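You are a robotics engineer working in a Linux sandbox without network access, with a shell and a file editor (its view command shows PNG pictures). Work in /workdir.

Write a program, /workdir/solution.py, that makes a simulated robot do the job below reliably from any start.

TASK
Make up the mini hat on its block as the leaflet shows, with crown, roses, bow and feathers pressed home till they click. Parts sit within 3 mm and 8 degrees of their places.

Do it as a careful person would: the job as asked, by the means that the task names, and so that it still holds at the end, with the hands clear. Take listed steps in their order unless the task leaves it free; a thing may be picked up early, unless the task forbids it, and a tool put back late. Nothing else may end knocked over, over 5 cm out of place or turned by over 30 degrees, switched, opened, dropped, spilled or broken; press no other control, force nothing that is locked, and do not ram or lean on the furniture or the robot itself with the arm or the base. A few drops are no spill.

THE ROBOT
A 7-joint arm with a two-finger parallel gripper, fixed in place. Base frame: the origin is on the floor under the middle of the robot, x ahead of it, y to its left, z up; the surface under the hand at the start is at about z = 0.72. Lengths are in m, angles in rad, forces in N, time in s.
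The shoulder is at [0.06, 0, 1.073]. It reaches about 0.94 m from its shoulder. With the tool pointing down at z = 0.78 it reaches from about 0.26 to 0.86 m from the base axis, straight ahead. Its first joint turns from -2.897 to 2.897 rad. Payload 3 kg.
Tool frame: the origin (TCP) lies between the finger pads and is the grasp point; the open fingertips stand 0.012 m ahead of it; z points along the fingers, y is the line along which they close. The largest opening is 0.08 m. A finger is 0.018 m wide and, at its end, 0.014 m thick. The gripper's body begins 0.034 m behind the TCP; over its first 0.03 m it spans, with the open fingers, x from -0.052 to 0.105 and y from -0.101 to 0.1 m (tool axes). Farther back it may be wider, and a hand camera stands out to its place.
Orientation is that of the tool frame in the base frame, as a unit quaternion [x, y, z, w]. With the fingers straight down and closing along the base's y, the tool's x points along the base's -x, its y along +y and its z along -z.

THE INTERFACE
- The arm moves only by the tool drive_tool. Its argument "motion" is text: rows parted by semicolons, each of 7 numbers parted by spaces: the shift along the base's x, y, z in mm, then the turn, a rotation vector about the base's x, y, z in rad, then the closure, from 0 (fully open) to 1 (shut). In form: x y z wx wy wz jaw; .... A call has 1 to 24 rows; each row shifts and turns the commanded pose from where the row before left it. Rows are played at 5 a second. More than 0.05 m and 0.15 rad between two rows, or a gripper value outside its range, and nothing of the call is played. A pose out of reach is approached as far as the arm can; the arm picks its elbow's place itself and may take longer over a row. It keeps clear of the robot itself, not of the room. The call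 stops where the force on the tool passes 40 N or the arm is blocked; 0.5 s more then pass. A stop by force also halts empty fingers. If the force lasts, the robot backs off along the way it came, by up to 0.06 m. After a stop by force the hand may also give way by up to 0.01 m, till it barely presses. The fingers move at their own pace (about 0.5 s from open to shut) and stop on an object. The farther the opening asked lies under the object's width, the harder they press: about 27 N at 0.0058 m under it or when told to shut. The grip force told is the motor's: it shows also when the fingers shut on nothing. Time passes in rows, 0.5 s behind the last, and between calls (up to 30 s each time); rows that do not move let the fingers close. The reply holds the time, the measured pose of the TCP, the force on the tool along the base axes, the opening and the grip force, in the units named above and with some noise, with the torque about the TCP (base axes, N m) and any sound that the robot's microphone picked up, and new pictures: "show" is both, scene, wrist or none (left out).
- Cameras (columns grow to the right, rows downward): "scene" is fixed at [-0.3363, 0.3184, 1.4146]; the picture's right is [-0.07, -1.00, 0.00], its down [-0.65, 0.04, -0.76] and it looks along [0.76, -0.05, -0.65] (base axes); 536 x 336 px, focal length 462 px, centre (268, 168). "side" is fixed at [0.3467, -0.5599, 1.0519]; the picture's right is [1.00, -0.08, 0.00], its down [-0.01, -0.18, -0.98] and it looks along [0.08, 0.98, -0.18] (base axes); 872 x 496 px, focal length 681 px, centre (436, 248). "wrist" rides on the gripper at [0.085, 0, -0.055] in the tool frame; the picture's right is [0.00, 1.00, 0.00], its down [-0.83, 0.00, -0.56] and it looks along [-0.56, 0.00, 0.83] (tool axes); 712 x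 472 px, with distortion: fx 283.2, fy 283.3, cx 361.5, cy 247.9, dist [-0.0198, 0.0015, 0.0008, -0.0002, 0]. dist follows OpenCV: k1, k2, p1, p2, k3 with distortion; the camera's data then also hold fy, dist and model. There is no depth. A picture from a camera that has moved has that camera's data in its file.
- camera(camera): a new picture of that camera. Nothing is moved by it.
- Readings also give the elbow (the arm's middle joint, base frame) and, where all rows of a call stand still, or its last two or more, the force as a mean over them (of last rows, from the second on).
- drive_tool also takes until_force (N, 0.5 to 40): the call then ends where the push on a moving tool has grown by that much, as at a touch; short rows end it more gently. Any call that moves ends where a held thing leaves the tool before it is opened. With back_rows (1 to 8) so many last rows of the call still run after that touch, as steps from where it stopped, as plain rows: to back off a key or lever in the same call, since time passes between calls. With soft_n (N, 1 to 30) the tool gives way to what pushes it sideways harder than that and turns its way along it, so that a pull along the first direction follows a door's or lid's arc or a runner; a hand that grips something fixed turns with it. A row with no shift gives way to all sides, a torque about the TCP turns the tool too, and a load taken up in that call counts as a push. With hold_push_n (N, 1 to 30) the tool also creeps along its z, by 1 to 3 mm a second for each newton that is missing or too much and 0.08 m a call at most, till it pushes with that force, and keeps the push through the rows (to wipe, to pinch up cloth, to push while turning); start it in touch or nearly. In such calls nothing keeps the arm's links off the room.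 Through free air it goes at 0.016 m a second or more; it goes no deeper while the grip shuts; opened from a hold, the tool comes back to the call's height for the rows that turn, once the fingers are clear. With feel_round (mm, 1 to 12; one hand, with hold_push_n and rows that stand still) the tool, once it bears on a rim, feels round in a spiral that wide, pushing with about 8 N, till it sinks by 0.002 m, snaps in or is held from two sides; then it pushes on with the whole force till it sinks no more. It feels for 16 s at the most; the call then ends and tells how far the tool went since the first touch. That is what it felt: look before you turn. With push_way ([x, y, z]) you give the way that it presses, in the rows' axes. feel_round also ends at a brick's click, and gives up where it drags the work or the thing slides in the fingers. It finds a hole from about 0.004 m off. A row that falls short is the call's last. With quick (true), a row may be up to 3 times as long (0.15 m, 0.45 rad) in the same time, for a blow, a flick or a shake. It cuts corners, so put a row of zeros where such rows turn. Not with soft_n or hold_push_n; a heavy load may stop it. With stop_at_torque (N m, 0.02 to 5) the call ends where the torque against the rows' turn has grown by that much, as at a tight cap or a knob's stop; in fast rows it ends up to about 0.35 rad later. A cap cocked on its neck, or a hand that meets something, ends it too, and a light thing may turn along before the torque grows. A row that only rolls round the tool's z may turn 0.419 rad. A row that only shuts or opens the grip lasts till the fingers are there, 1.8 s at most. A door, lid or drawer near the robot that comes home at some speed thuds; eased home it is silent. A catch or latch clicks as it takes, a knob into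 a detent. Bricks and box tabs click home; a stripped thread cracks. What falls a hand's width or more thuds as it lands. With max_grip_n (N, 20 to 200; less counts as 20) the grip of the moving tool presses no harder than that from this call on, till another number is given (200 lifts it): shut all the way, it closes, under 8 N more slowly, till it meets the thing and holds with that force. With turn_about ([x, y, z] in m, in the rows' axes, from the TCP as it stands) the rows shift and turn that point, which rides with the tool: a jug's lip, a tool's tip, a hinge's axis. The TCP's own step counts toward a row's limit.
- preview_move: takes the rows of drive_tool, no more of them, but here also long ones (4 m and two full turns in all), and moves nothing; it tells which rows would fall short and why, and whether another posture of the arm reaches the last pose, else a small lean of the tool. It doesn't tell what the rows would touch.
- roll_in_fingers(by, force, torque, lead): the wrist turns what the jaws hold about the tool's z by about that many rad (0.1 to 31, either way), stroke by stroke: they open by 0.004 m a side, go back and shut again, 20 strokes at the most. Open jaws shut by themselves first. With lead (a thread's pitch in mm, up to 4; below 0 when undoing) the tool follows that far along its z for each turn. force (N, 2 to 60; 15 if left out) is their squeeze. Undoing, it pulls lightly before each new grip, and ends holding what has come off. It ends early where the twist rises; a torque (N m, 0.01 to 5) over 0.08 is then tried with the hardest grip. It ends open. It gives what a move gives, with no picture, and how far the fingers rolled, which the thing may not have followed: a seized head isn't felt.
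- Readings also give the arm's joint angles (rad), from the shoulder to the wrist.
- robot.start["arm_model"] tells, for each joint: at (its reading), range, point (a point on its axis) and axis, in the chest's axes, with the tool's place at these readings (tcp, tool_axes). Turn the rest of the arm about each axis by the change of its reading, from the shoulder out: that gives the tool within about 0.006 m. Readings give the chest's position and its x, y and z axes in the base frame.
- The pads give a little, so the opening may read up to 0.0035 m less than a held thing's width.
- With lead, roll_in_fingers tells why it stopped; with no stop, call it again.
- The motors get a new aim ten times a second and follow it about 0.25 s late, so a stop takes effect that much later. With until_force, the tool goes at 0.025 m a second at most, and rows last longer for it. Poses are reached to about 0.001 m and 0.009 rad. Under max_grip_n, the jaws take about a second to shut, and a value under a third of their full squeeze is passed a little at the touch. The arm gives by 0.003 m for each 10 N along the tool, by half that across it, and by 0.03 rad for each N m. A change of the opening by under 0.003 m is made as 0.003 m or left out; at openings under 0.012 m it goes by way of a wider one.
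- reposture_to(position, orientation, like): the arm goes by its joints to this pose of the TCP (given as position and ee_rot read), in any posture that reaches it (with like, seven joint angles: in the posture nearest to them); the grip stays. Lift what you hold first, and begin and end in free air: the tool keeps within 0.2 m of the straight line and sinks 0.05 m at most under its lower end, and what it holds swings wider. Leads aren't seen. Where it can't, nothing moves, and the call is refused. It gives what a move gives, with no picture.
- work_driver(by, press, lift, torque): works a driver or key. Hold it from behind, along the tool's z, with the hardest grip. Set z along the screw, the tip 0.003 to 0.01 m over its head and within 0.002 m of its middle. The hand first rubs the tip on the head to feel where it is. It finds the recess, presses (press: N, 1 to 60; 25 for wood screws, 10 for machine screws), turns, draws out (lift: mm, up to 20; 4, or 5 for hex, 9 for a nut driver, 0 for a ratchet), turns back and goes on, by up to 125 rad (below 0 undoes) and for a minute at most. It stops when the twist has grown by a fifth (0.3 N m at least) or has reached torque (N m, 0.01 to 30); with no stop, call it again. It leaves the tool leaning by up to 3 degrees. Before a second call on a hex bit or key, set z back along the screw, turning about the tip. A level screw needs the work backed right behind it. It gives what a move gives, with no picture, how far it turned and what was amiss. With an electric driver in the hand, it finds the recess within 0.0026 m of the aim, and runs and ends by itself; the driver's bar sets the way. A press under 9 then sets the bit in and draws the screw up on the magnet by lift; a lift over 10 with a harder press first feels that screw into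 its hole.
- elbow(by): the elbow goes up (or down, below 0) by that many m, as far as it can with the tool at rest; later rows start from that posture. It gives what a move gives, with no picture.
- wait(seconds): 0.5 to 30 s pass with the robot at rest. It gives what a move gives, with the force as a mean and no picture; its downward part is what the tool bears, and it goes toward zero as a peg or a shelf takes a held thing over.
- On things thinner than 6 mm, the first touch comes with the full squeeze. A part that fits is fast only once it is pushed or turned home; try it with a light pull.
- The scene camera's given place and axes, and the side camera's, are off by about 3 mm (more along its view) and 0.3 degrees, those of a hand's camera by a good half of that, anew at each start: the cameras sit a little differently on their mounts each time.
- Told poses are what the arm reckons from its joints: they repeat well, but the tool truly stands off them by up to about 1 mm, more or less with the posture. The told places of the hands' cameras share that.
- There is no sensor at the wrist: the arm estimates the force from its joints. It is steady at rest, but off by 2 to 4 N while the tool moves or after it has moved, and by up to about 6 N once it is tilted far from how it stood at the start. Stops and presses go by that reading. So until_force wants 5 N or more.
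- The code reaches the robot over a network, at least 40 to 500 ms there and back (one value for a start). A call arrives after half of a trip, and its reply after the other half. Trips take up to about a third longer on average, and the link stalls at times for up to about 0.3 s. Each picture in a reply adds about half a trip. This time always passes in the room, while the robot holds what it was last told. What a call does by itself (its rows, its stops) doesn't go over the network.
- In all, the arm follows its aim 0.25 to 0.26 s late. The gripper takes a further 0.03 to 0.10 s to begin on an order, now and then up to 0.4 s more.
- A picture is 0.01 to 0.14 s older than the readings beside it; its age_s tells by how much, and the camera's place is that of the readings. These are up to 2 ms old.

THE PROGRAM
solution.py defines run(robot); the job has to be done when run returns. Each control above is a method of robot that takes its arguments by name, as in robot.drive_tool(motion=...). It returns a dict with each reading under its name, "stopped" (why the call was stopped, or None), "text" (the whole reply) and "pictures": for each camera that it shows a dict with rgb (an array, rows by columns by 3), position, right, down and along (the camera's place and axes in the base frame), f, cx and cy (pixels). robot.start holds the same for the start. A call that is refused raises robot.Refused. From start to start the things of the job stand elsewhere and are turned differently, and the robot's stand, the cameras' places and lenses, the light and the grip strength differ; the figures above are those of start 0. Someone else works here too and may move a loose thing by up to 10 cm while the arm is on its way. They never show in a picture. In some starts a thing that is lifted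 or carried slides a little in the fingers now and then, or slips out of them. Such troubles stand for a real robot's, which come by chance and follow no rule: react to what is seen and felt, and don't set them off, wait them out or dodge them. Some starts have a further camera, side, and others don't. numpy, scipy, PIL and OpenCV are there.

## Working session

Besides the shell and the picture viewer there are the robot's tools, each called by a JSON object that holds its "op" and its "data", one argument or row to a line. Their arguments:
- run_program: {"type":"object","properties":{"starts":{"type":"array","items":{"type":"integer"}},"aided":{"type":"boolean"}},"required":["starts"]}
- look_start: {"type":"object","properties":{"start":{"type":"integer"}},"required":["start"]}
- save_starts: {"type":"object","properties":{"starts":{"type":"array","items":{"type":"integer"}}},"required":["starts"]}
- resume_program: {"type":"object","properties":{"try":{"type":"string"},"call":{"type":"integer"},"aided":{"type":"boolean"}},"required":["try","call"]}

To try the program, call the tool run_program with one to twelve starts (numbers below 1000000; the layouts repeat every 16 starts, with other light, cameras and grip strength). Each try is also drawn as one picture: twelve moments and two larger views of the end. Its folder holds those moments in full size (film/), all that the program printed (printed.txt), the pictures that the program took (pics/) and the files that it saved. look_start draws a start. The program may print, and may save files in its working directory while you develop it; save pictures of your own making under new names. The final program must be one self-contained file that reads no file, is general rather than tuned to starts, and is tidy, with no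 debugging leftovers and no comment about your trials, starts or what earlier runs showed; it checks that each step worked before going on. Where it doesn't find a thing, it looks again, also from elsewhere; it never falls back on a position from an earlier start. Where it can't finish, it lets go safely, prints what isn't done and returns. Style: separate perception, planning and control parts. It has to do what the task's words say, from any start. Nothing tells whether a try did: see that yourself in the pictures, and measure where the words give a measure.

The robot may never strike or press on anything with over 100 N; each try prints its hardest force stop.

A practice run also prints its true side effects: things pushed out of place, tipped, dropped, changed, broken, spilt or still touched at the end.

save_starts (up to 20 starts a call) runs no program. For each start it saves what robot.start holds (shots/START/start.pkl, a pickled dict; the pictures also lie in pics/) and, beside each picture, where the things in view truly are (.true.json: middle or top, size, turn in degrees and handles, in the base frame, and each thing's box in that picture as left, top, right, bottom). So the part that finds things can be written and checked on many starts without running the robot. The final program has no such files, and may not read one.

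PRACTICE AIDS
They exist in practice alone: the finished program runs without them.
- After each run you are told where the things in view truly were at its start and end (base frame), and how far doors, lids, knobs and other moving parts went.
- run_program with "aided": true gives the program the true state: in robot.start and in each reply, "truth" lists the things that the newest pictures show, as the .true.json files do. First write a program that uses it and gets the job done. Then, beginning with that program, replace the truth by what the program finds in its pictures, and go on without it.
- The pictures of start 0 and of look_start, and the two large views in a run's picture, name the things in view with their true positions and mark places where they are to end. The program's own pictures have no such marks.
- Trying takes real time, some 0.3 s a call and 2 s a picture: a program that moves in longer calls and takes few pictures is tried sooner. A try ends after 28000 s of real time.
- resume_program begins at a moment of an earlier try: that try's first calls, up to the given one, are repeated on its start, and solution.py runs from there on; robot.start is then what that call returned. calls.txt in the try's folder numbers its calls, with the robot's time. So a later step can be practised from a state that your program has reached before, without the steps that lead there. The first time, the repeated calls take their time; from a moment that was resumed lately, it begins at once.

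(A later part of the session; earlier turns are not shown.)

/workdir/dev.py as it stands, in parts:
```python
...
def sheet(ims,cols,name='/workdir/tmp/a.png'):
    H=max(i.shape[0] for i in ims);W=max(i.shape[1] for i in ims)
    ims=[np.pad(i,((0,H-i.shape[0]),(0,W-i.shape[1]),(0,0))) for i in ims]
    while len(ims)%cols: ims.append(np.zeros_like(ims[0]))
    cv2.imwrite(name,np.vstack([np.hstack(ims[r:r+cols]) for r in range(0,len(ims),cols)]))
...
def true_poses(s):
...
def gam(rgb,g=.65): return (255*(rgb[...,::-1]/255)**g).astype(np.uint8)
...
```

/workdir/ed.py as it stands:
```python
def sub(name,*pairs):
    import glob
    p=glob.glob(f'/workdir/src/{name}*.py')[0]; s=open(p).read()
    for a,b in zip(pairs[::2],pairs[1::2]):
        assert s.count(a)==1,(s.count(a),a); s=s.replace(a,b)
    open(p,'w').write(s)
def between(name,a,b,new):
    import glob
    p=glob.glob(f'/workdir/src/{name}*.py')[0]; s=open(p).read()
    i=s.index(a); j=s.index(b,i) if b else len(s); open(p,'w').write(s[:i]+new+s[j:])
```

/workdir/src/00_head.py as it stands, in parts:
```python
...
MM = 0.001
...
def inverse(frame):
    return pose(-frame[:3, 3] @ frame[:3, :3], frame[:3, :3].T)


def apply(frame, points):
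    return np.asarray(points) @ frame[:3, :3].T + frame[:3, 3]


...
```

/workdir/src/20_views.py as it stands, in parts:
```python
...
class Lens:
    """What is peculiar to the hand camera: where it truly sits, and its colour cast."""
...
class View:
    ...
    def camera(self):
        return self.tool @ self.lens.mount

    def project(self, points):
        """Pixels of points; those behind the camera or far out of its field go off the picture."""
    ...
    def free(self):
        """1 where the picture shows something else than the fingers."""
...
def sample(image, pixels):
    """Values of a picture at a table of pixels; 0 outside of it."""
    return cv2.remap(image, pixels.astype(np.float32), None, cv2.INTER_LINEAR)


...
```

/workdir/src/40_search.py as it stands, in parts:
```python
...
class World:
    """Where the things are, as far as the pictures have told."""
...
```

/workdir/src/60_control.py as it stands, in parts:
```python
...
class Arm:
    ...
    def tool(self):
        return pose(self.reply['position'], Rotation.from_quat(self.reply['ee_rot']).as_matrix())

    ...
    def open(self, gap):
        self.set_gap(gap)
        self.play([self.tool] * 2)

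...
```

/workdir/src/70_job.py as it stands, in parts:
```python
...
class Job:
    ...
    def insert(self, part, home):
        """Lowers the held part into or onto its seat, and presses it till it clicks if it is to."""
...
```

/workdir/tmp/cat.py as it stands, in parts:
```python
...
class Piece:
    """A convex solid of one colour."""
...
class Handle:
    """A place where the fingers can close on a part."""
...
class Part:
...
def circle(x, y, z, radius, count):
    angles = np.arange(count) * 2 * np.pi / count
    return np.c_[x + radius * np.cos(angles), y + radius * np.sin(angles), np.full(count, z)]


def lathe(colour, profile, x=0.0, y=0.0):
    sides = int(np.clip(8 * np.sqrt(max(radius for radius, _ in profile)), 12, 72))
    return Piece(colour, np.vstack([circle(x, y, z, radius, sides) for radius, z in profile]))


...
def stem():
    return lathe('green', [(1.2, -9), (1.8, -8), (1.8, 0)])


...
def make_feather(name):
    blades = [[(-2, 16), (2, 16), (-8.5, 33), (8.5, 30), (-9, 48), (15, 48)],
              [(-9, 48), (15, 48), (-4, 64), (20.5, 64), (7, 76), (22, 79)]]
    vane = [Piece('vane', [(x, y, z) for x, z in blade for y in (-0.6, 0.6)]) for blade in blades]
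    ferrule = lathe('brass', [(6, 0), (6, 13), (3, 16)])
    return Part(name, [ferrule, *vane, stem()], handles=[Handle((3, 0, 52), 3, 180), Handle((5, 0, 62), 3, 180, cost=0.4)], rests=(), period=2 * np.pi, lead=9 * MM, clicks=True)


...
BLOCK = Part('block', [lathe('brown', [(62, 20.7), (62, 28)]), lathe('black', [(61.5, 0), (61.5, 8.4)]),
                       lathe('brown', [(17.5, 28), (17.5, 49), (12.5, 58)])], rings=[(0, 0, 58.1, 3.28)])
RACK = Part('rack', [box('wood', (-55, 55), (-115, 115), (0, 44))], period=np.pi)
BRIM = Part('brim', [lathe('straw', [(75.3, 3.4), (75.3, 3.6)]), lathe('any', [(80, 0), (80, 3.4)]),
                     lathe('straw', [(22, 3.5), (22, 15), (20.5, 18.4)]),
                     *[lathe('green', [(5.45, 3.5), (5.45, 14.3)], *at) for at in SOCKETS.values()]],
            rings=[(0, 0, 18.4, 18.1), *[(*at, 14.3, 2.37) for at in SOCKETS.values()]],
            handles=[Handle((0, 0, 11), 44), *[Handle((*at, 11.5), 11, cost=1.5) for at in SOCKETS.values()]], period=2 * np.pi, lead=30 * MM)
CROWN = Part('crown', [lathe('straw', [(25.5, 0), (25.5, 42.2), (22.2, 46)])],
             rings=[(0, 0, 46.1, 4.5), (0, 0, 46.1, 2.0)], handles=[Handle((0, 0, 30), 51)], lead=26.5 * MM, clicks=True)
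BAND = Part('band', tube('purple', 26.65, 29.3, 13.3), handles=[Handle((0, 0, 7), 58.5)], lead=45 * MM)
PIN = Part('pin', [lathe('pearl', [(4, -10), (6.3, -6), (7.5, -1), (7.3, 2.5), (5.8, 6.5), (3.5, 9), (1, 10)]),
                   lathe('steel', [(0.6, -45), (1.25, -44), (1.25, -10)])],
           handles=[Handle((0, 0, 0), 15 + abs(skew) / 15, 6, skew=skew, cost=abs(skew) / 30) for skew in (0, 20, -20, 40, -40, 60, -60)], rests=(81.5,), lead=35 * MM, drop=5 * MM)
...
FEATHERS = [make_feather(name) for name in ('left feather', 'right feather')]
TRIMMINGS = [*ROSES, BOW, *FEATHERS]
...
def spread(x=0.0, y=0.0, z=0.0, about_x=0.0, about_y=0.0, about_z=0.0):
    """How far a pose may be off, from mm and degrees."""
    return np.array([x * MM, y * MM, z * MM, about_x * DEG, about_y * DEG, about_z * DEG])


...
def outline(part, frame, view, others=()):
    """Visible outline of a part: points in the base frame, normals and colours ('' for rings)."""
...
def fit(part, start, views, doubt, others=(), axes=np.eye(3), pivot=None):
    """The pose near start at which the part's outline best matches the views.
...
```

```bash
cd /workdir && grep SHOW runs/023_start1/log.txt | cut -c1-400; sed -n '/> mount right feather/,$p' runs/021_start2/log.txt | grep -v "^   #.*\]  *$" | grep -v "show\|search [^r]\|search r[ae]" | head -60 | cut -c1-200
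```

```text
SHOW loop [0.843, -0.112, -0.061, 2.648, -0.009, 0.607, 0.878] [0.0948, 0.0311, 1.396]
SHOW loop [0.871, -0.112, -0.089, 2.648, -0.023, 0.607, 0.885] [0.095, 0.031, 1.3962]
SHOW loop [0.962, -0.115, -0.183, 2.648, -0.035, 0.606, 0.897] [0.0982, 0.0281, 1.3961]
SHOW elbow dt 1.0 [0.3585, 0.2979, 0.921] [0.962, -0.113, -0.183, 2.646, -0.033, 0.606, 0.895] [0.0982, 0.0281, 1.3961] {'stopped': None, 'out of reach, approached as far as the arm can': 'row 1'}
SHOW elbow dt 0.9 [0.3585, 0.2979, 0.921] [0.962, -0.113, -0.183, 2.646, -0.033, 0.606, 0.895] [0.0982, 0.0281, 1.3961] {'stopped': None, 'out of reach, approached as far as the arm can': 'row 1'}
SHOW at dt 0.0 [0.6241, 0.2058, 0.9194] [0.555, 0.353, -0.213, 2.021, 0.106, 0.775, -2.257] [0.2259, 0.0821, 1.3421] {'stopped': None, "joints allow a turn about the tool's z of": [4.887, -1.571]}
SHOW elbow dt 0.9 [0.6242, 0.2055, 0.9183] [0.555, 0.353, -0.215, 2.025, 0.106, 0.77, -2.255] [0.2259, 0.0821, 1.3421] {'stopped': None, 'out of reach, approached as far as the arm can': 'row 1'}
SHOW loop [0.998, -0.115, -0.218, 2.649, -0.044, 0.606, 0.906] [0.099, 0.027, 1.396]
SHOW loop [1.04, -0.117, -0.262, 2.649, -0.061, 0.606, 0.916] [0.1, 0.0261, 1.396]
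SHOW loop [1.054, -0.12, -0.276, 2.651, -0.059, 0.604, 0.915] [0.1, 0.0251, 1.396]
SHOW repost [ 0.78 -0.12  0.    2.65  0.    0.6   0.87] dt 1.4 [0.3576, 0.2971, 0.9205] [0.819, -0.113, -0.035, 2.651, -0.007, 0.604, 0.878] [0.0942, 0.0319, 1.3961] {'stopped': None}
SHOW loop [0.719, -0.117, 0.07, 2.653, 0.005, 0.606, 0.867] [0.0899, 0.034, 1.3961]
> mount right feather
  plan right feather cost 0.3 h[ 3.  0. 52.] grip [0. 0. 0.] at [497.8 424.4 816.0 y100 l0] to [360.1 433.3 814.2 y54 l0] (0.0s)
> take right feather
   #221 366s [332.8 515.1 885.5 y48 l0] F [0.3, -0.3, -0.3] g13.8   
   #222 368s [498.0 425.1 886.5 y101 l0] F [-0.6, 0.0, -0.9] g16.6   
   #223 369s [497.7 424.8 866.3 y100 l0] F [-1.0, 0.2, 0.5] g16.6   
  confirm right feather False [495.3 425.8 764.0 y-37.2 t0.0] m0.30(s0.40 c0.58 n93) err(2.5 2.9 -0.0) true y-50 t0 (0.1s)
> find right feather
   #226 372s [497.8 423.7 968.7 y100 l0] F [-0.2, -0.4, -0.4] g16.6   
   #227 376s [449.6 375.3 969.1 y-0 l0] F [1.0, 0.3, -1.3] g16.6   
   #230 380s [529.0 358.1 969.1 y77 l0] F [-0.1, 0.8, -0.1] g16.6   
   #233 386s [437.3 453.2 968.4 y-77 l0] F [0.5, -1.1, 0.1] g16.6   
  search right feather [493.9 426.2 764.0 y-51.4 t0.0] m0.49 (1.6s)
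   #236 392s [396.5 301.1 968.9 y0 l0] F [0.5, 0.0, 0.0] g16.6   
   #237 393s [395.9 301.5 911.2 y-0 l0] F [0.3, -0.1, 0.1] g16.6   
   #240 397s [474.8 283.3 911.9 y78 l0] F [-0.9, -0.7, 0.6] g16.6   
   #243 403s [387.7 381.5 912.5 y-78 l0] F [-1.1, -0.6, -0.6] g16.6   
  search right feather [494.4 425.3 764.0 y-44.5 t0.0] m0.50 (1.8s)
   #246 408s [387.7 381.5 919.1 y-77 l0] F [-0.5, -0.1, -0.9] g16.6   
   #247 411s [282.7 405.9 918.6 y0 l0] F [0.9, -0.6, 0.4] g16.6   
   #250 415s [363.0 413.9 918.8 y77 l1] F [-0.5, 0.7, -0.4] g16.6   
   #253 421s [248.8 476.3 919.4 y-77 l0] F [0.9, -0.4, 0.4] g16.6   
  search right feather [495.2 425.4 764.0 y-41.5 t0.0] m0.45 (1.9s)
> survey
   #255 426s [249.4 476.2 1060.5 y-77 l0] F [-0.5, 0.3, 0.4] g16.6   
   #257 430s [42.5 450.3 1060.1 y1 l1] F [1.2, 0.5, 1.4] g16.6   
   #260 433s [144.8 441.7 1059.2 y-0 l0] F [-0.2, -0.4, -0.6] g16.6   
   #263 436s [242.4 411.3 1059.6 y-0 l0] F [-0.4, -0.6, 0.4] g16.6   
   #266 438s [331.1 359.3 1060.0 y-0 l0] F [0.4, 0.4, -0.3] g16.6   
   #269 441s [404.4 289.5 1059.9 y0 l0] F [-0.1, -0.4, 0.3] g16.6   
   #272 444s [460.6 205.1 1060.0 y-0 l0] F [-0.7, 0.0, 0.2] g16.6   
   #275 447s [497.0 109.2 1060.5 y0 l0] F [-0.4, -0.2, 0.0] g16.6   
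   #278 450s [563.9 127.0 1060.2 y-0 l28] F [-2.1, 0.8, 0.0] g16.6   
   #281 453s [522.2 237.1 1060.6 y-0 l28] F [0.3, -0.3, 0.2] g16.6   
   #284 456s [458.2 335.3 1059.9 y-0 l28] F [-0.4, -0.8, -1.2] g16.6   
   #287 459s [372.0 416.4 1060.1 y-0 l28] F [0.7, 0.0, -0.7] g16.6   
   #290 462s [271.0 475.5 1059.5 y0 l28] F [1.2, -0.8, -0.7] g16.6   
   #293 465s [158.1 510.5 1060.3 y0 l28] F [2.1, -0.9, 0.1] g16.6   
   #296 467s [40.9 519.5 1060.0 y-0 l28] F [0.6, -0.2, -1.2] g16.6   
   #299 485s [396.2 300.0 1060.2 y0 l0] F [-0.3, -0.2, 0.1] g16.6   
   #300 487s [395.6 301.5 912.1 y-0 l0] F [1.1, 0.1, 0.6] g16.6   
   #303 492s [473.4 283.2 911.3 y78 l0] F [-0.8, -0.2, -0.9] g16.6   
   #306 498s [386.0 380.2 911.8 y-78 l0] F [0.4, -0.6, -0.7] g16.6   
   #309 505s [467.6 389.5 912.1 y110 l0] F [-0.7, -0.6, 0.0] g16.6   
   #310 507s [499.6 393.8 912.0 y180 l0] F [-0.3, 0.1, 1.5] g16.6   
  search right feather [493.2 425.2 764.0 y-39.4 t0.0] m0.35 (2.9s)
  search right feather [493.2 425.2 764.0 y-39.4 t0.0] m0.35 (1.5s)
!! right feather: it is nowhere to be seen
> let_go
> mount right feather
> find right feather
   #313 525s [396.5 300.3 911.6 y0 l1] F [0.8, -0.4, -0.3] g16.6   
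   #316 529s [474.2 282.4 911.9 y78 l0] F [-0.8, -0.1, 0.2] g16.6   
   #319 535s [386.4 380.7 911.9 y-78 l0] F [0.3, -0.9, 0.0] g16.6   
  search right feather [494.6 425.3 764.0 y-42.5 t0.0] m0.48 (1.9s)
   #322 539s [386.5 380.5 918.4 y-77 l0] F [-0.4, -0.2, -0.9] g16.6   
   #323 542s [283.7 406.2 918.7 y-0 l0] F [1.1, 0.2, -0.6] g16.6   
   #326 547s [363.0 413.2 918.8 y78 l0] F [0.5, -0.9, -0.2] g16.6   
   #329 553s [248.6 476.6 918.7 y-77 l0] F [0.4, -1.6, 0.4] g16.6   
  search right feather [494.7 425.3 764.0 y-46.4 t0.0] m0.44 (1.7s)
```

```bash
cd /workdir && cat >> dev.py <<'E'
P={p.name:p for p in [BLOCK,RACK,BRIM,CROWN,BAND,PIN,*TRIMMINGS]}
def load(run,call):
    d=pickle.load(open(glob.glob(f'/workdir/runs/{run}/v{call:03d}.pkl')[0],'rb'))
    pic=dict(d['picture'],rgb=cv2.imdecode(d['picture']['rgb'],cv2.IMREAD_COLOR))
    v=View(pic,d['gap'],Lens(d['mount'],d['white'])); v.d=d; v.call=call; v.run=run
    w=World(); w.poses={P[n]:T for n,T in d['poses'].items()}; w.seated=[P[n] for n in d['seated']]; v.world=w
    return v
def calls(run): return sorted(int(os.path.basename(f)[1:-4]) for f in glob.glob(f'/workdir/runs/{run}/v*.pkl'))
def crop(v,part,T,size=330,others=(),dots=True,pad=12,g=.65):
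    uv=v.project(apply(T,part.corners)); c=(uv.min(0)+uv.max(0))/2; h=np.ptp(uv,axis=0).max()/2+pad; k=size/(2*h)
    M=np.array([[k,0,-(c[0]-h)*k],[0,k,-(c[1]-h)*k]]); im=cv2.warpAffine(gam(v.rgb,g),M,(size,size),flags=cv2.INTER_CUBIC)
    if dots:
        for p in v.project(outline(part,T,v,others)[0]): cv2.circle(im,tuple(map(int,np.round(M@[*p,1]))),1,(0,255,0),-1)
    cv2.putText(im,'%s %d'%(v.run[-3:],v.call),(2,12),0,.4,(0,0,255)); return im
E
python - <<'E'
from dev import *
ims=[]
for run,s,cs in (('021_start2',2,(224,228,231,234,238,241,244,311)),('020_start6',6,(47,50,53,58,217,222,226,236))):
    TP=true_poses(s)
    for c in cs:
        v=load(run,c); F=FEATHERS[0]
        T=TP['left feather'] if s==2 else TP['right feather']
        if c in(222,226): T=v.tool@v.d['in_hand']
        if c==236: T=v.world.poses[F]
        ims.append(crop(v,F,T,380,g=.8))
sheet(ims,4)
E
```

```text
(no output)
```

View /workdir/tmp/a.png

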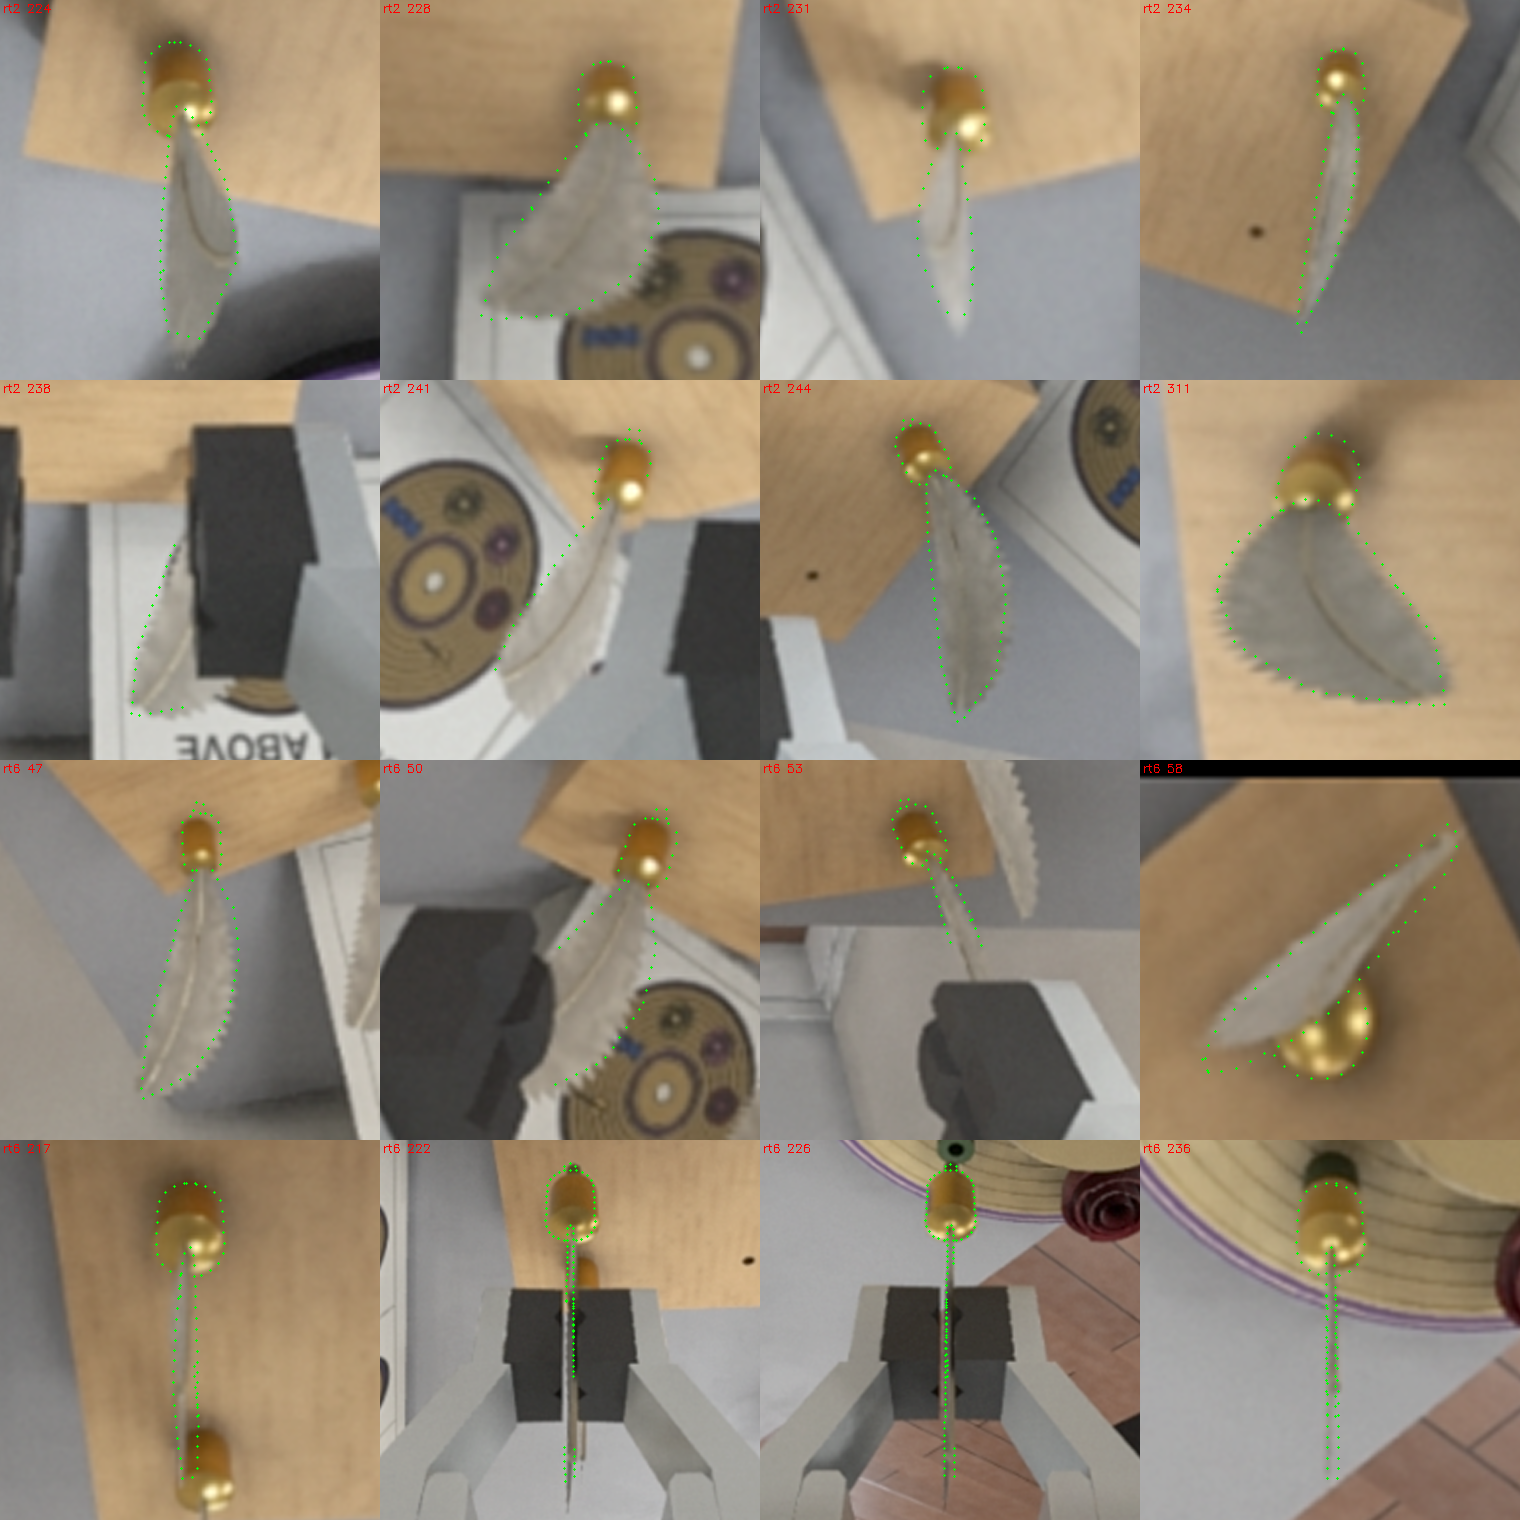

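```bash
cd /workdir && cat > tmp/f1.py <<'E'
import sys; sys.path.insert(0,'.')
from dev import *
C=[]
for run in ('020_start6','021_start0','021_start1','021_start2','021_start3'):
    s=int(run.split('start')[1]); TP=true_poses(s)
    for c in calls(run):
        if c<44 or c>(330 if s==2 else 80): continue
        v=load(run,c)
        for n in ('left feather','right feather'):
            if c>200 and n!='left feather': continue
            T=TP[n]; e=apply(inverse(T),v.camera[:3,3])-(5,0,45)*np.array(MM); d=np.linalg.norm(e)
            fr=sample(v.free(),v.project(apply(T,FEATHERS[0].skin))[None]).mean()
            if fr>.99: C.append((abs(e[1])/d/d,v,T,np.sign(e[1])))
C.sort(key=lambda c:-c[0]); ims=[]
xs,zs=np.meshgrid(np.arange(-16,28,1/7),np.arange(84,-2,-1/7))
for q,v,T,sg in C[:10]:
    im=gam(sample(v.rgb,v.project(apply(T,np.dstack([xs,0*xs,zs])*MM))),.8).copy()
    for x in range(-10,28,10):
        for z in range(0,84,10): cv2.drawMarker(im,((x+16)*7,(84-z)*7),(0,0,255),0,5)
    for pc in FEATHERS[0].pieces[:3]: cv2.polylines(im,[cv2.convexHull(np.int32((pc.corners[:,::2]/MM*(1,-1)+(16,84))*7))],True,(0,255,0))
    cv2.putText(im,'%d'%sg,(2,12),0,.5,(0,0,255)); ims.append(im)
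sheet(ims,5)
E
python tmp/f1.py
```

```text
(no output)
```

View /workdir/tmp/a.png

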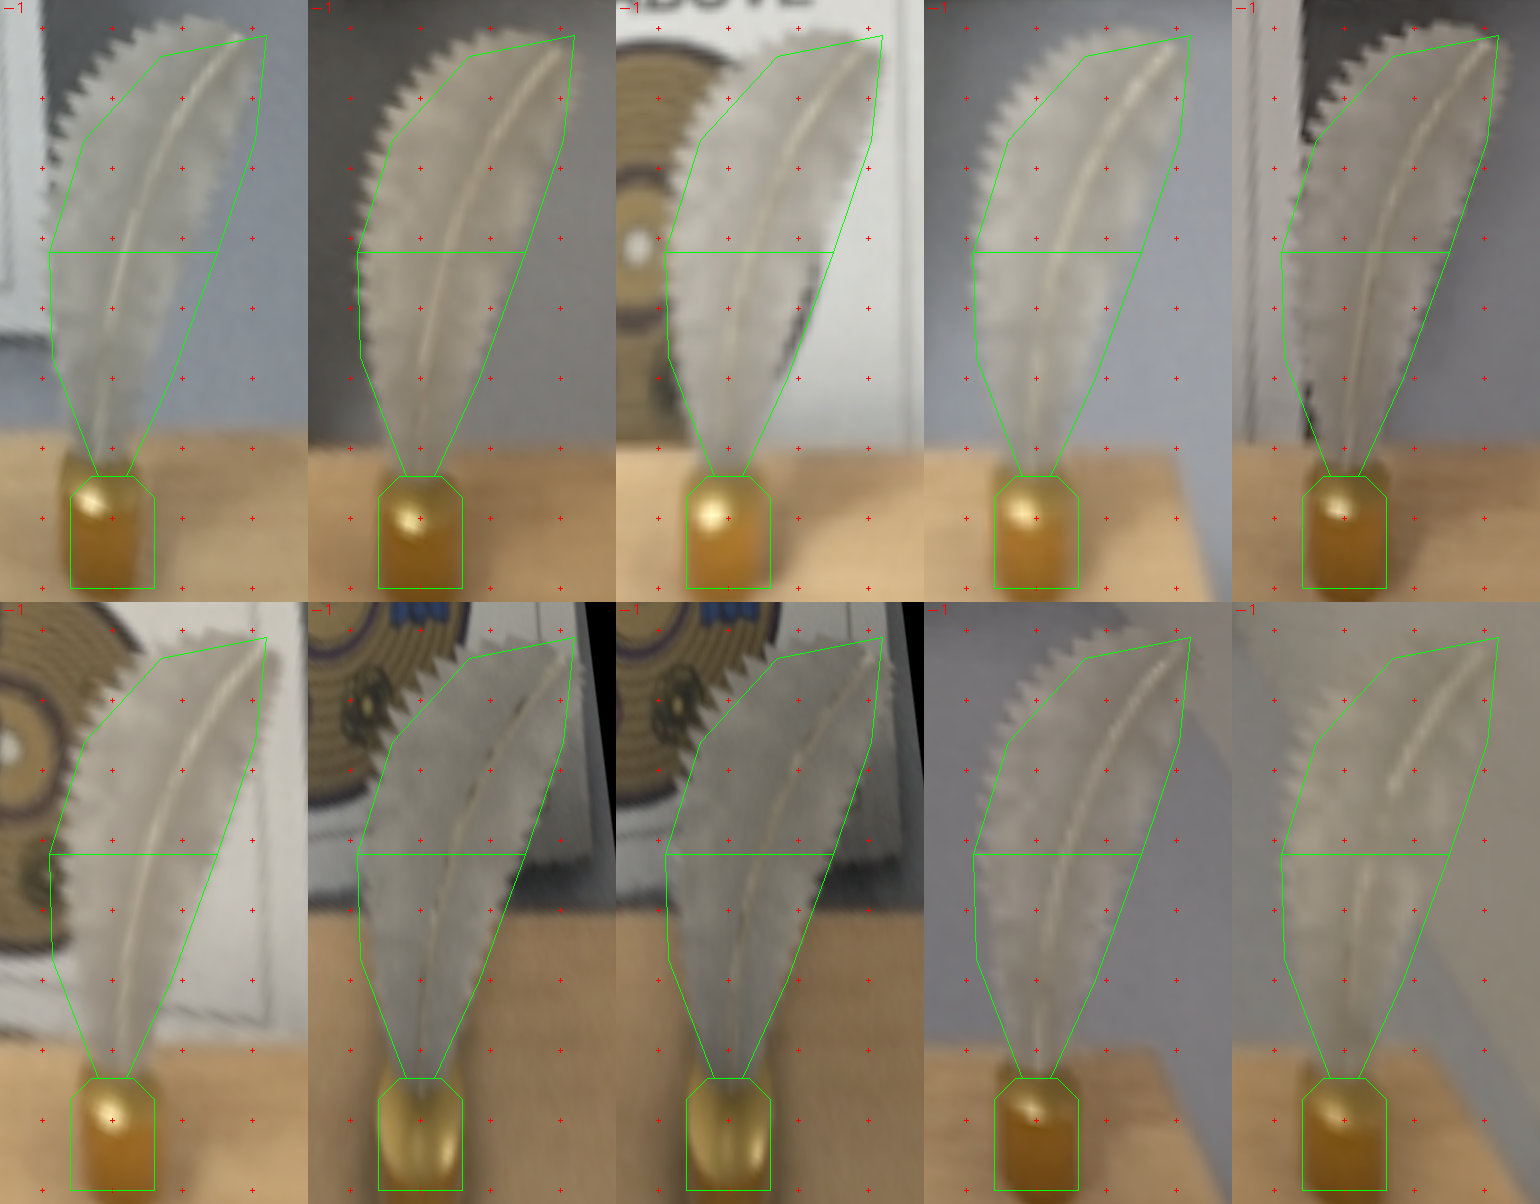

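```bash
cd /workdir && cat > tmp/f2.py <<'E'
import sys; sys.path.insert(0,'.')
from dev import *
C=[]
for run in ('020_start6','021_start0','021_start1','021_start2','021_start3'):
    s=int(run.split('start')[1]); TP=true_poses(s)
    V=[load(run,c) for c in calls(run) if 44<c<60][:4]
    for n in ('left feather','right feather'):
        oth=[(RACK,TP['rack'])]; C.append((V,TP[n],oth))
    if s==2: C.append(([load(run,c) for c in (224,228,231,234,244,311)],TP['left feather'],oth))
x=np.array([-2,2.2, -6.5,7.3, -8.2,13.6, -5,19.5, 2,9.5,16.5,22.3,22.3, 6,11.5,5,14.3,3,16.2,.5])
def make(x):
    bl=[[(x[0],16),(x[1],16),(x[2],30),(x[3],30),(x[4],48),(x[5],48)],[(x[4],48),(x[5],48),(x[6],64),(x[7],64),(x[8],73),(x[9],78),(x[10],79.3),(x[11],78),(x[12],73)]]
    vane=[Piece('vane',[(a,y,z) for a,z in b for y in (-x[19],x[19])]) for b in bl]
    return Part('f',[lathe('brass',[(x[13],0),(x[13],x[14]),(x[15],x[16]),(x[17],x[18])]),*vane,stem()],period=2*np.pi)
def score(p,upd=False):
    m=[]
    for i,(V,T,o) in enumerate(C):
        f=fit(p,T,V,spread(.7,.7,.3,about_z=.5) if upd else spread(.2,.2,.1),o,pivot=np.zeros(3)); m.append(f.support)
        if upd: C[i]=(V,f.pose,o)
    return np.mean(m)
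print('old',score(FEATHERS[0])); best=score(make(x),True); print(best)
for st in (.8,.5):
    best=score(make(x))
    for i in range(len(x)):
        for sg in (1,-1):
            y=x.copy(); y[i]+=sg*st*(.4 if i>=13 else 1)
            if y[19]<.1: continue
            m=score(make(y))
            if m>best+.001: best,x=m,y; break
    print(round(best,3),x.round(1).tolist(),flush=True); score(make(x),True)
E
OMP_NUM_THREADS=1 python tmp/f2.py; for s in 0 2; do tac runs/021_start$s/log.txt | sed -n '/> release/,$p' | tac | awk '/> take right feather/{b=""} {b=b"\n"$0} /> insert right feather/{c=b;k=0} k<40&&c{if(k>0)d=d"\n"$0;k++} END{print c,d}' | grep "held\|confirm\|UF\|snap\|plan" | head -16 | cut -c1-220; done
```

```text
old 0.374526203396886
0.5461884637738934
0.597 [-2.0, 2.2, -6.5, 6.5, -8.2, 13.6, -5.8, 19.5, 1.2, 8.7, 16.5, 21.5, 22.3, 5.7, 11.5, 5.0, 14.3, 3.0, 16.2, 0.2]
0.671 [-2.5, 2.2, -6.5, 6.5, -8.2, 13.6, -6.3, 20.0, 0.7, 8.7, 16.5, 21.0, 22.8, 5.5, 11.5, 5.2, 14.3, 3.0, 16.2, 0.2]
  confirm right feather True [640.6 276.6 764.0 y-40.6 t0.0] m0.60(s0.76 c0.62 n86) err(0.5 0.4 -0.0) true y-43 t0 (0.1s)
  held right feather m0.58(s0.71 c0.67 n117) d[-0.2  0.2 -0. ] r[-0.4 -0.1 -0.4]; m0.71(s0.85 c0.71 n111) d[-0.6  0.2  0.9] r[-0.8 -2.1 -0.1]; err(-0.3 -0.3 -1.4) true y-41 t0
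  held right feather m0.69(s0.87 c0.63 n111) d[-0.1  0.  -0. ] r[ 0.  -0.  -0.1]; m0.69(s0.86 c0.64 n113) d[0.6 0.  0.6] r[ 0.1 -1.4 -0.2]; err(1.2 0.9 -2.0) true y-102 t2
  confirm brim True [375.0 211.5 748.0 y-102.6 t0.0] m0.60(s0.70 c0.74 n176) err(1.0 -0.5 0.2) true y-102 t0 (0.1s)
   #246 360s [394.1 160.5 822.1 y51 l2] F [0.1, 1.5, 0.3] g2.8 {'until_force': 5} UF 
   #249 363s [394.0 159.2 822.9 y52 l3] F [-0.1, 1.2, -0.1] g2.8 {'until_force': 5} UF 
   #252 367s [395.5 161.4 821.8 y52 l3] F [0.2, 1.3, 0.7] g2.8 {'until_force': 5} UF 
   #255 370s [395.3 159.4 823.0 y52 l3] F [0.8, 1.2, 0.2] g2.8 {'until_force': 5} UF 
   #258 374s [393.0 157.9 822.9 y52 l3] F [1.7, 1.5, 0.9] g2.8 {'until_force': 5} UF 
   #263 380s [393.7 162.1 814.1 y52 l2] F [0.6, 0.6, 1.0] g2.8 {'until_force': 8} UF {'heard': 'snap'}
  confirm right feather True [493.5 425.2 764.0 y-41.8 t0.0] m0.42(s0.50 c0.71 n82) err(0.3 1.9 0.0) true y-50 t0 (0.1s)
  held right feather m0.62(s0.73 c0.73 n86) d[-0.6  0.3 -0.1] r[-0.2 -0.4  0.1]; m0.71(s0.82 c0.75 n85) d[-0.2  0.2  1.2] r[-0.4 -2.3  0.5]; err(-0.8 1.8 -2.7) true y-42 t0
  held right feather m0.63(s0.80 c0.61 n97) d[-0.   0.2 -0. ] r[0.1 0.  0.1]; m0.61(s0.77 c0.61 n95) d[1.8 0.2 1.1] r[ 0.1 -3.1  0.2]; err(-0.4 1.3 -2.7) true y-71 t2
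  confirm brim True [317.3 467.4 748.0 y-73.6 t0.0] m0.65(s0.71 c0.83 n167) err(1.3 0.4 0.2) true y-73 t0 (0.1s)
   #402 670s [358.9 432.9 830.1 y51 l3] F [-0.9, -0.1, 1.7] g2.7 {'until_force': 5} UF 
   #405 675s [359.7 431.2 830.1 y52 l2] F [0.9, -0.1, 2.2] g2.7 {'until_force': 5} UF 
   #408 679s [358.1 432.0 830.2 y51 l2] F [0.7, 0.2, 0.9] g2.7 {'until_force': 5} UF 
   #411 683s [358.6 434.0 830.2 y51 l2] F [1.0, -0.6, 1.6] g2.7 {'until_force': 5} UF 
   #414 687s [361.2 433.0 830.2 y51 l2] F [-0.6, -1.1, 1.0] g2.7 {'until_force': 5} UF 
   #417 692s [358.7 430.6 830.1 y51 l2] F [0.8, -0.3, 2.6] g2.7 {'until_force': 5} UF 
   #420 696s [359.3 433.3 830.2 y51 l2] F [0.5, -0.2, 1.1] g2.7 {'until_force': 5} UF 
   #423 700s [356.9 433.9 829.9 y51 l3] F [0.3, -1.2, 1.6] g2.7 {'until_force': 5} UF 
   #426 704s [360.3 431.3 830.2 y52 l2] F [-0.2, -0.8, 2.0] g2.7 {'until_force': 5} UF 
   #431 712s [358.9 430.1 821.4 y52 l2] F [0.4, 0.2, 0.8] g2.7 {'until_force': 8} UF 
   #432 714s [359.1 430.1 821.3 y52 l2] F [-0.3, 0.2, 1.7] g2.7 {'until_force': 15} UF 
   #433 716s [359.3 430.4 821.3 y52 l2] F [0.2, 1.0, 2.0] g2.7 {'until_force': 22} UF 
```

```bash
cd /workdir && python - <<'E'
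from ed import *
between('10','def make_feather','SOCKETS =','''def make_feather(name):
    blades = [[(-2.5, 16), (2.2, 16), (-6.5, 30), (6.5, 30), (-8.2, 48), (13.6, 48)],
              [(-8.2, 48), (13.6, 48), (-6.3, 64), (20, 64), (0.7, 73), (22.8, 73), (8.7, 78), (21, 78), (16.5, 79.3)]]
    vane = [Piece('vane', [(x, y, z) for x, z in blade for y in (-0.2, 0.2)]) for blade in blades]
    ferrule = lathe('brass', [(5.5, 0), (5.5, 11.5), (5.2, 14.3), (3, 16.2)])
    return Part(name, [ferrule, *vane, stem()], handles=[Handle((3, 0, 52), 3, 180), Handle((5, 0, 62), 3, 180, cost=0.4)],
                rests=(), period=2 * np.pi, lead=9 * MM, clicks=True)


''')
E
grep -n "" runs/021_start2/log.txt | sed -n '/#38[5-9]/,/#402/p;/#426/,/#445/p' | cut -d: -f2- | cut -c1-170 | head -60; python - <<'E'
from dev import *
cs=[c for c in calls('021_start2') if 388<c<452]; print(cs)
sheet([gam(load('021_start2',c).rgb,.8)[:400,120:600] for c in cs[:6]],3)
E
```

```text
   #385 634s [469.8 390.6 912.3 y110 l0] F [0.4, -0.1, -0.3] g16.6   
   #386 637s [499.7 394.3 911.8 y180 l0] F [-1.0, -0.1, 0.6] g16.6   
   #387 638s [499.6 394.4 911.9 y180 l0] F [-1.1, 0.0, 0.6] g16.6 {'show': 'wrist'}  
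  search right feather [494.6 425.2 764.0 y-41.4 t0.0] m0.41 (2.4s)
  search pin [239.4 301.2 727.7 y-52.7 t81.5] m0.60 (3.9s)
  plan right feather cost 0.6 h[ 3.  0. 52.] grip [0. 0. 8.] at [496.9 423.3 824.0 y94 l0] to [360.1 433.3 822.2 y54 l0] (0.1s)
> take right feather
   #389 649s [497.5 423.2 912.3 y94 l0] F [-0.2, -0.8, 0.1] g16.6   
   #390 650s [496.4 422.9 873.7 y95 l0] F [0.0, 0.0, 0.3] g16.6   
   #391 651s [496.5 422.9 874.0 y95 l0] F [-0.2, 0.2, 0.2] g16.6 {'show': 'wrist'}  
  confirm right feather True [493.5 425.2 764.0 y-41.8 t0.0] m0.42(s0.50 c0.71 n82) err(0.3 1.9 0.0) true y-50 t0 (0.1s)
   #392 652s [495.7 423.3 864.3 y94 l0] F [0.7, -0.4, 0.1] g16.6   
   #393 655s [495.9 423.5 823.9 y94 l0] F [-0.4, -1.3, 0.3] g16.6 {'until_force': 7}  
   #394 657s [495.9 423.5 823.9 y94 l0] F [-0.6, -1.0, 0.4] g2.7   
   #395 658s [496.0 422.9 853.5 y94 l0] F [0.7, -0.9, -1.0] g2.7   
   #396 659s [496.2 423.0 853.6 y94 l0] F [0.8, -0.9, -1.1] g2.7 {'show': 'wrist'}  
  held right feather m0.62(s0.73 c0.73 n86) d[-0.6  0.3 -0.1] r[-0.2 -0.4  0.1]; m0.71(s0.82 c0.75 n85) d[-0.2  0.2  1.2] r[-0.4 -2.3  0.5]; err(-0.8 1.8 -2.7) true y-42 
> line_up right feather
   #397 660s [496.1 422.8 893.4 y94 l0] F [1.0, 0.2, -0.1] g2.7   
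   #398 663s [360.6 434.1 894.1 y54 l2] F [-0.3, -0.1, 1.0] g2.7   
   #399 665s [359.9 433.5 848.4 y54 l2] F [0.3, 0.4, -0.2] g2.7   
   #400 666s [360.0 433.5 848.5 y54 l2] F [0.4, 0.4, -0.2] g2.7 {'show': 'wrist'}  
  held right feather m0.63(s0.80 c0.61 n97) d[-0.   0.2 -0. ] r[0.1 0.  0.1]; m0.61(s0.77 c0.61 n95) d[1.8 0.2 1.1] r[ 0.1 -3.1  0.2]; err(-0.4 1.3 -2.7) true y-71 t2
  confirm brim True [317.3 467.4 748.0 y-73.6 t0.0] m0.65(s0.71 c0.83 n167) err(1.3 0.4 0.2) true y-73 t0 (0.1s)
> insert right feather
   #401 668s [359.1 432.6 838.1 y51 l3] F [-0.1, 0.4, 0.8] g2.7 {'until_force': 5}  
   #402 670s [358.9 432.9 830.1 y51 l3] F [-0.9, -0.1, 1.7] g2.7 {'until_force': 5} UF 
   #426 704s [360.3 431.3 830.2 y52 l2] F [-0.2, -0.8, 2.0] g2.7 {'until_force': 5} UF 
   #427 705s [360.1 431.4 837.8 y52 l2] F [0.4, -0.5, 0.4] g2.7   
   #428 707s [360.6 429.1 833.9 y52 l2] F [1.2, -0.4, 1.0] g2.7 {'until_force': 5}  
   #429 709s [359.6 429.6 826.2 y52 l2] F [1.2, 0.0, 0.7] g2.7 {'until_force': 5}  
   #430 711s [359.0 429.7 822.3 y52 l2] F [1.3, -0.7, 0.5] g2.7 {'until_force': 7}  
   #431 712s [358.9 430.1 821.4 y52 l2] F [0.4, 0.2, 0.8] g2.7 {'until_force': 8} UF 
   #432 714s [359.1 430.1 821.3 y52 l2] F [-0.3, 0.2, 1.7] g2.7 {'until_force': 15} UF 
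   #433 716s [359.3 430.4 821.3 y52 l2] F [0.2, 1.0, 2.0] g2.7 {'until_force': 22} UF 
   #434 719s [358.5 430.5 821.1 y52 l2] F [0.1, -0.2, 3.0] g2.7 {'until_force': 30} UF 
!! right feather: it did not click
> let_go
> set_down
   #435 721s [357.9 429.4 889.7 y52 l2] F [-0.7, -0.1, -1.2] g2.7   
   #436 722s [496.8 423.8 890.5 y94 l2] F [0.5, 0.4, 1.2] g2.7   
   #437 724s [495.6 423.0 849.3 y95 l3] F [-0.5, 0.2, -0.3] g2.7   
   #438 726s [495.4 424.5 832.1 y94 l2] F [-0.5, -0.6, 2.0] g2.7 {'until_force': 6} UF 
> release
   #439 728s [495.4 424.4 832.0 y94 l2] F [-0.2, -0.4, 0.9] g13.8   
   #440 729s [495.8 423.7 881.5 y94 l2] F [-0.7, 0.2, -0.6] g13.8   
> mount right feather
  plan right feather cost 0.4 h[ 3.  0. 52.] grip [0. 0. 0.] at [495.3 424.2 823.0 y94 l0] to [358.7 432.1 814.3 y51 l0] (0.0s)
> take right feather
   #442 731s [495.9 424.8 881.6 y94 l0] F [-0.2, 0.1, -0.8] g16.6   
   #443 732s [494.2 424.1 873.7 y94 l0] F [-0.4, -0.3, 0.5] g16.6   
   #444 733s [494.2 424.2 873.7 y94 l0] F [-0.4, -0.3, 0.4] g16.6 {'show': 'wrist'}  
  confirm right feather False [489.6 423.8 771.1 y-43.5 t0.3] m0.08(s0.11 c0.53 n77) err(-48.6 -21.7 80.0) true y41 t94 (0.1s)
> find right feather
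   #446 735s [494.8 423.8 976.0 y94 l0] F [-0.5, 0.3, -1.0] g16.6   
   #447 739s [447.9 373.6 975.7 y-0 l0] F [0.6, -0.1, -0.1] g16.6   
   #448 740s [447.8 373.5 975.7 y0 l0] F [0.7, -0.2, 0.2] g16.6 {'show': 'wrist'}  
   #450 743s [525.4 357.3 975.2 y77 l0] F [0.2, 0.1, -1.7] g16.6   
   #451 744s [525.4 357.2 975.5 y77 l0] F [0.2, 0.2, -1.6] g16.6 {'show': 'wrist'}  
   #453 749s [434.2 452.0 975.4 y-77 l0] F [-0.2, -0.9, -0.1] g16.6   
[391, 396, 400, 444, 448, 451]
```

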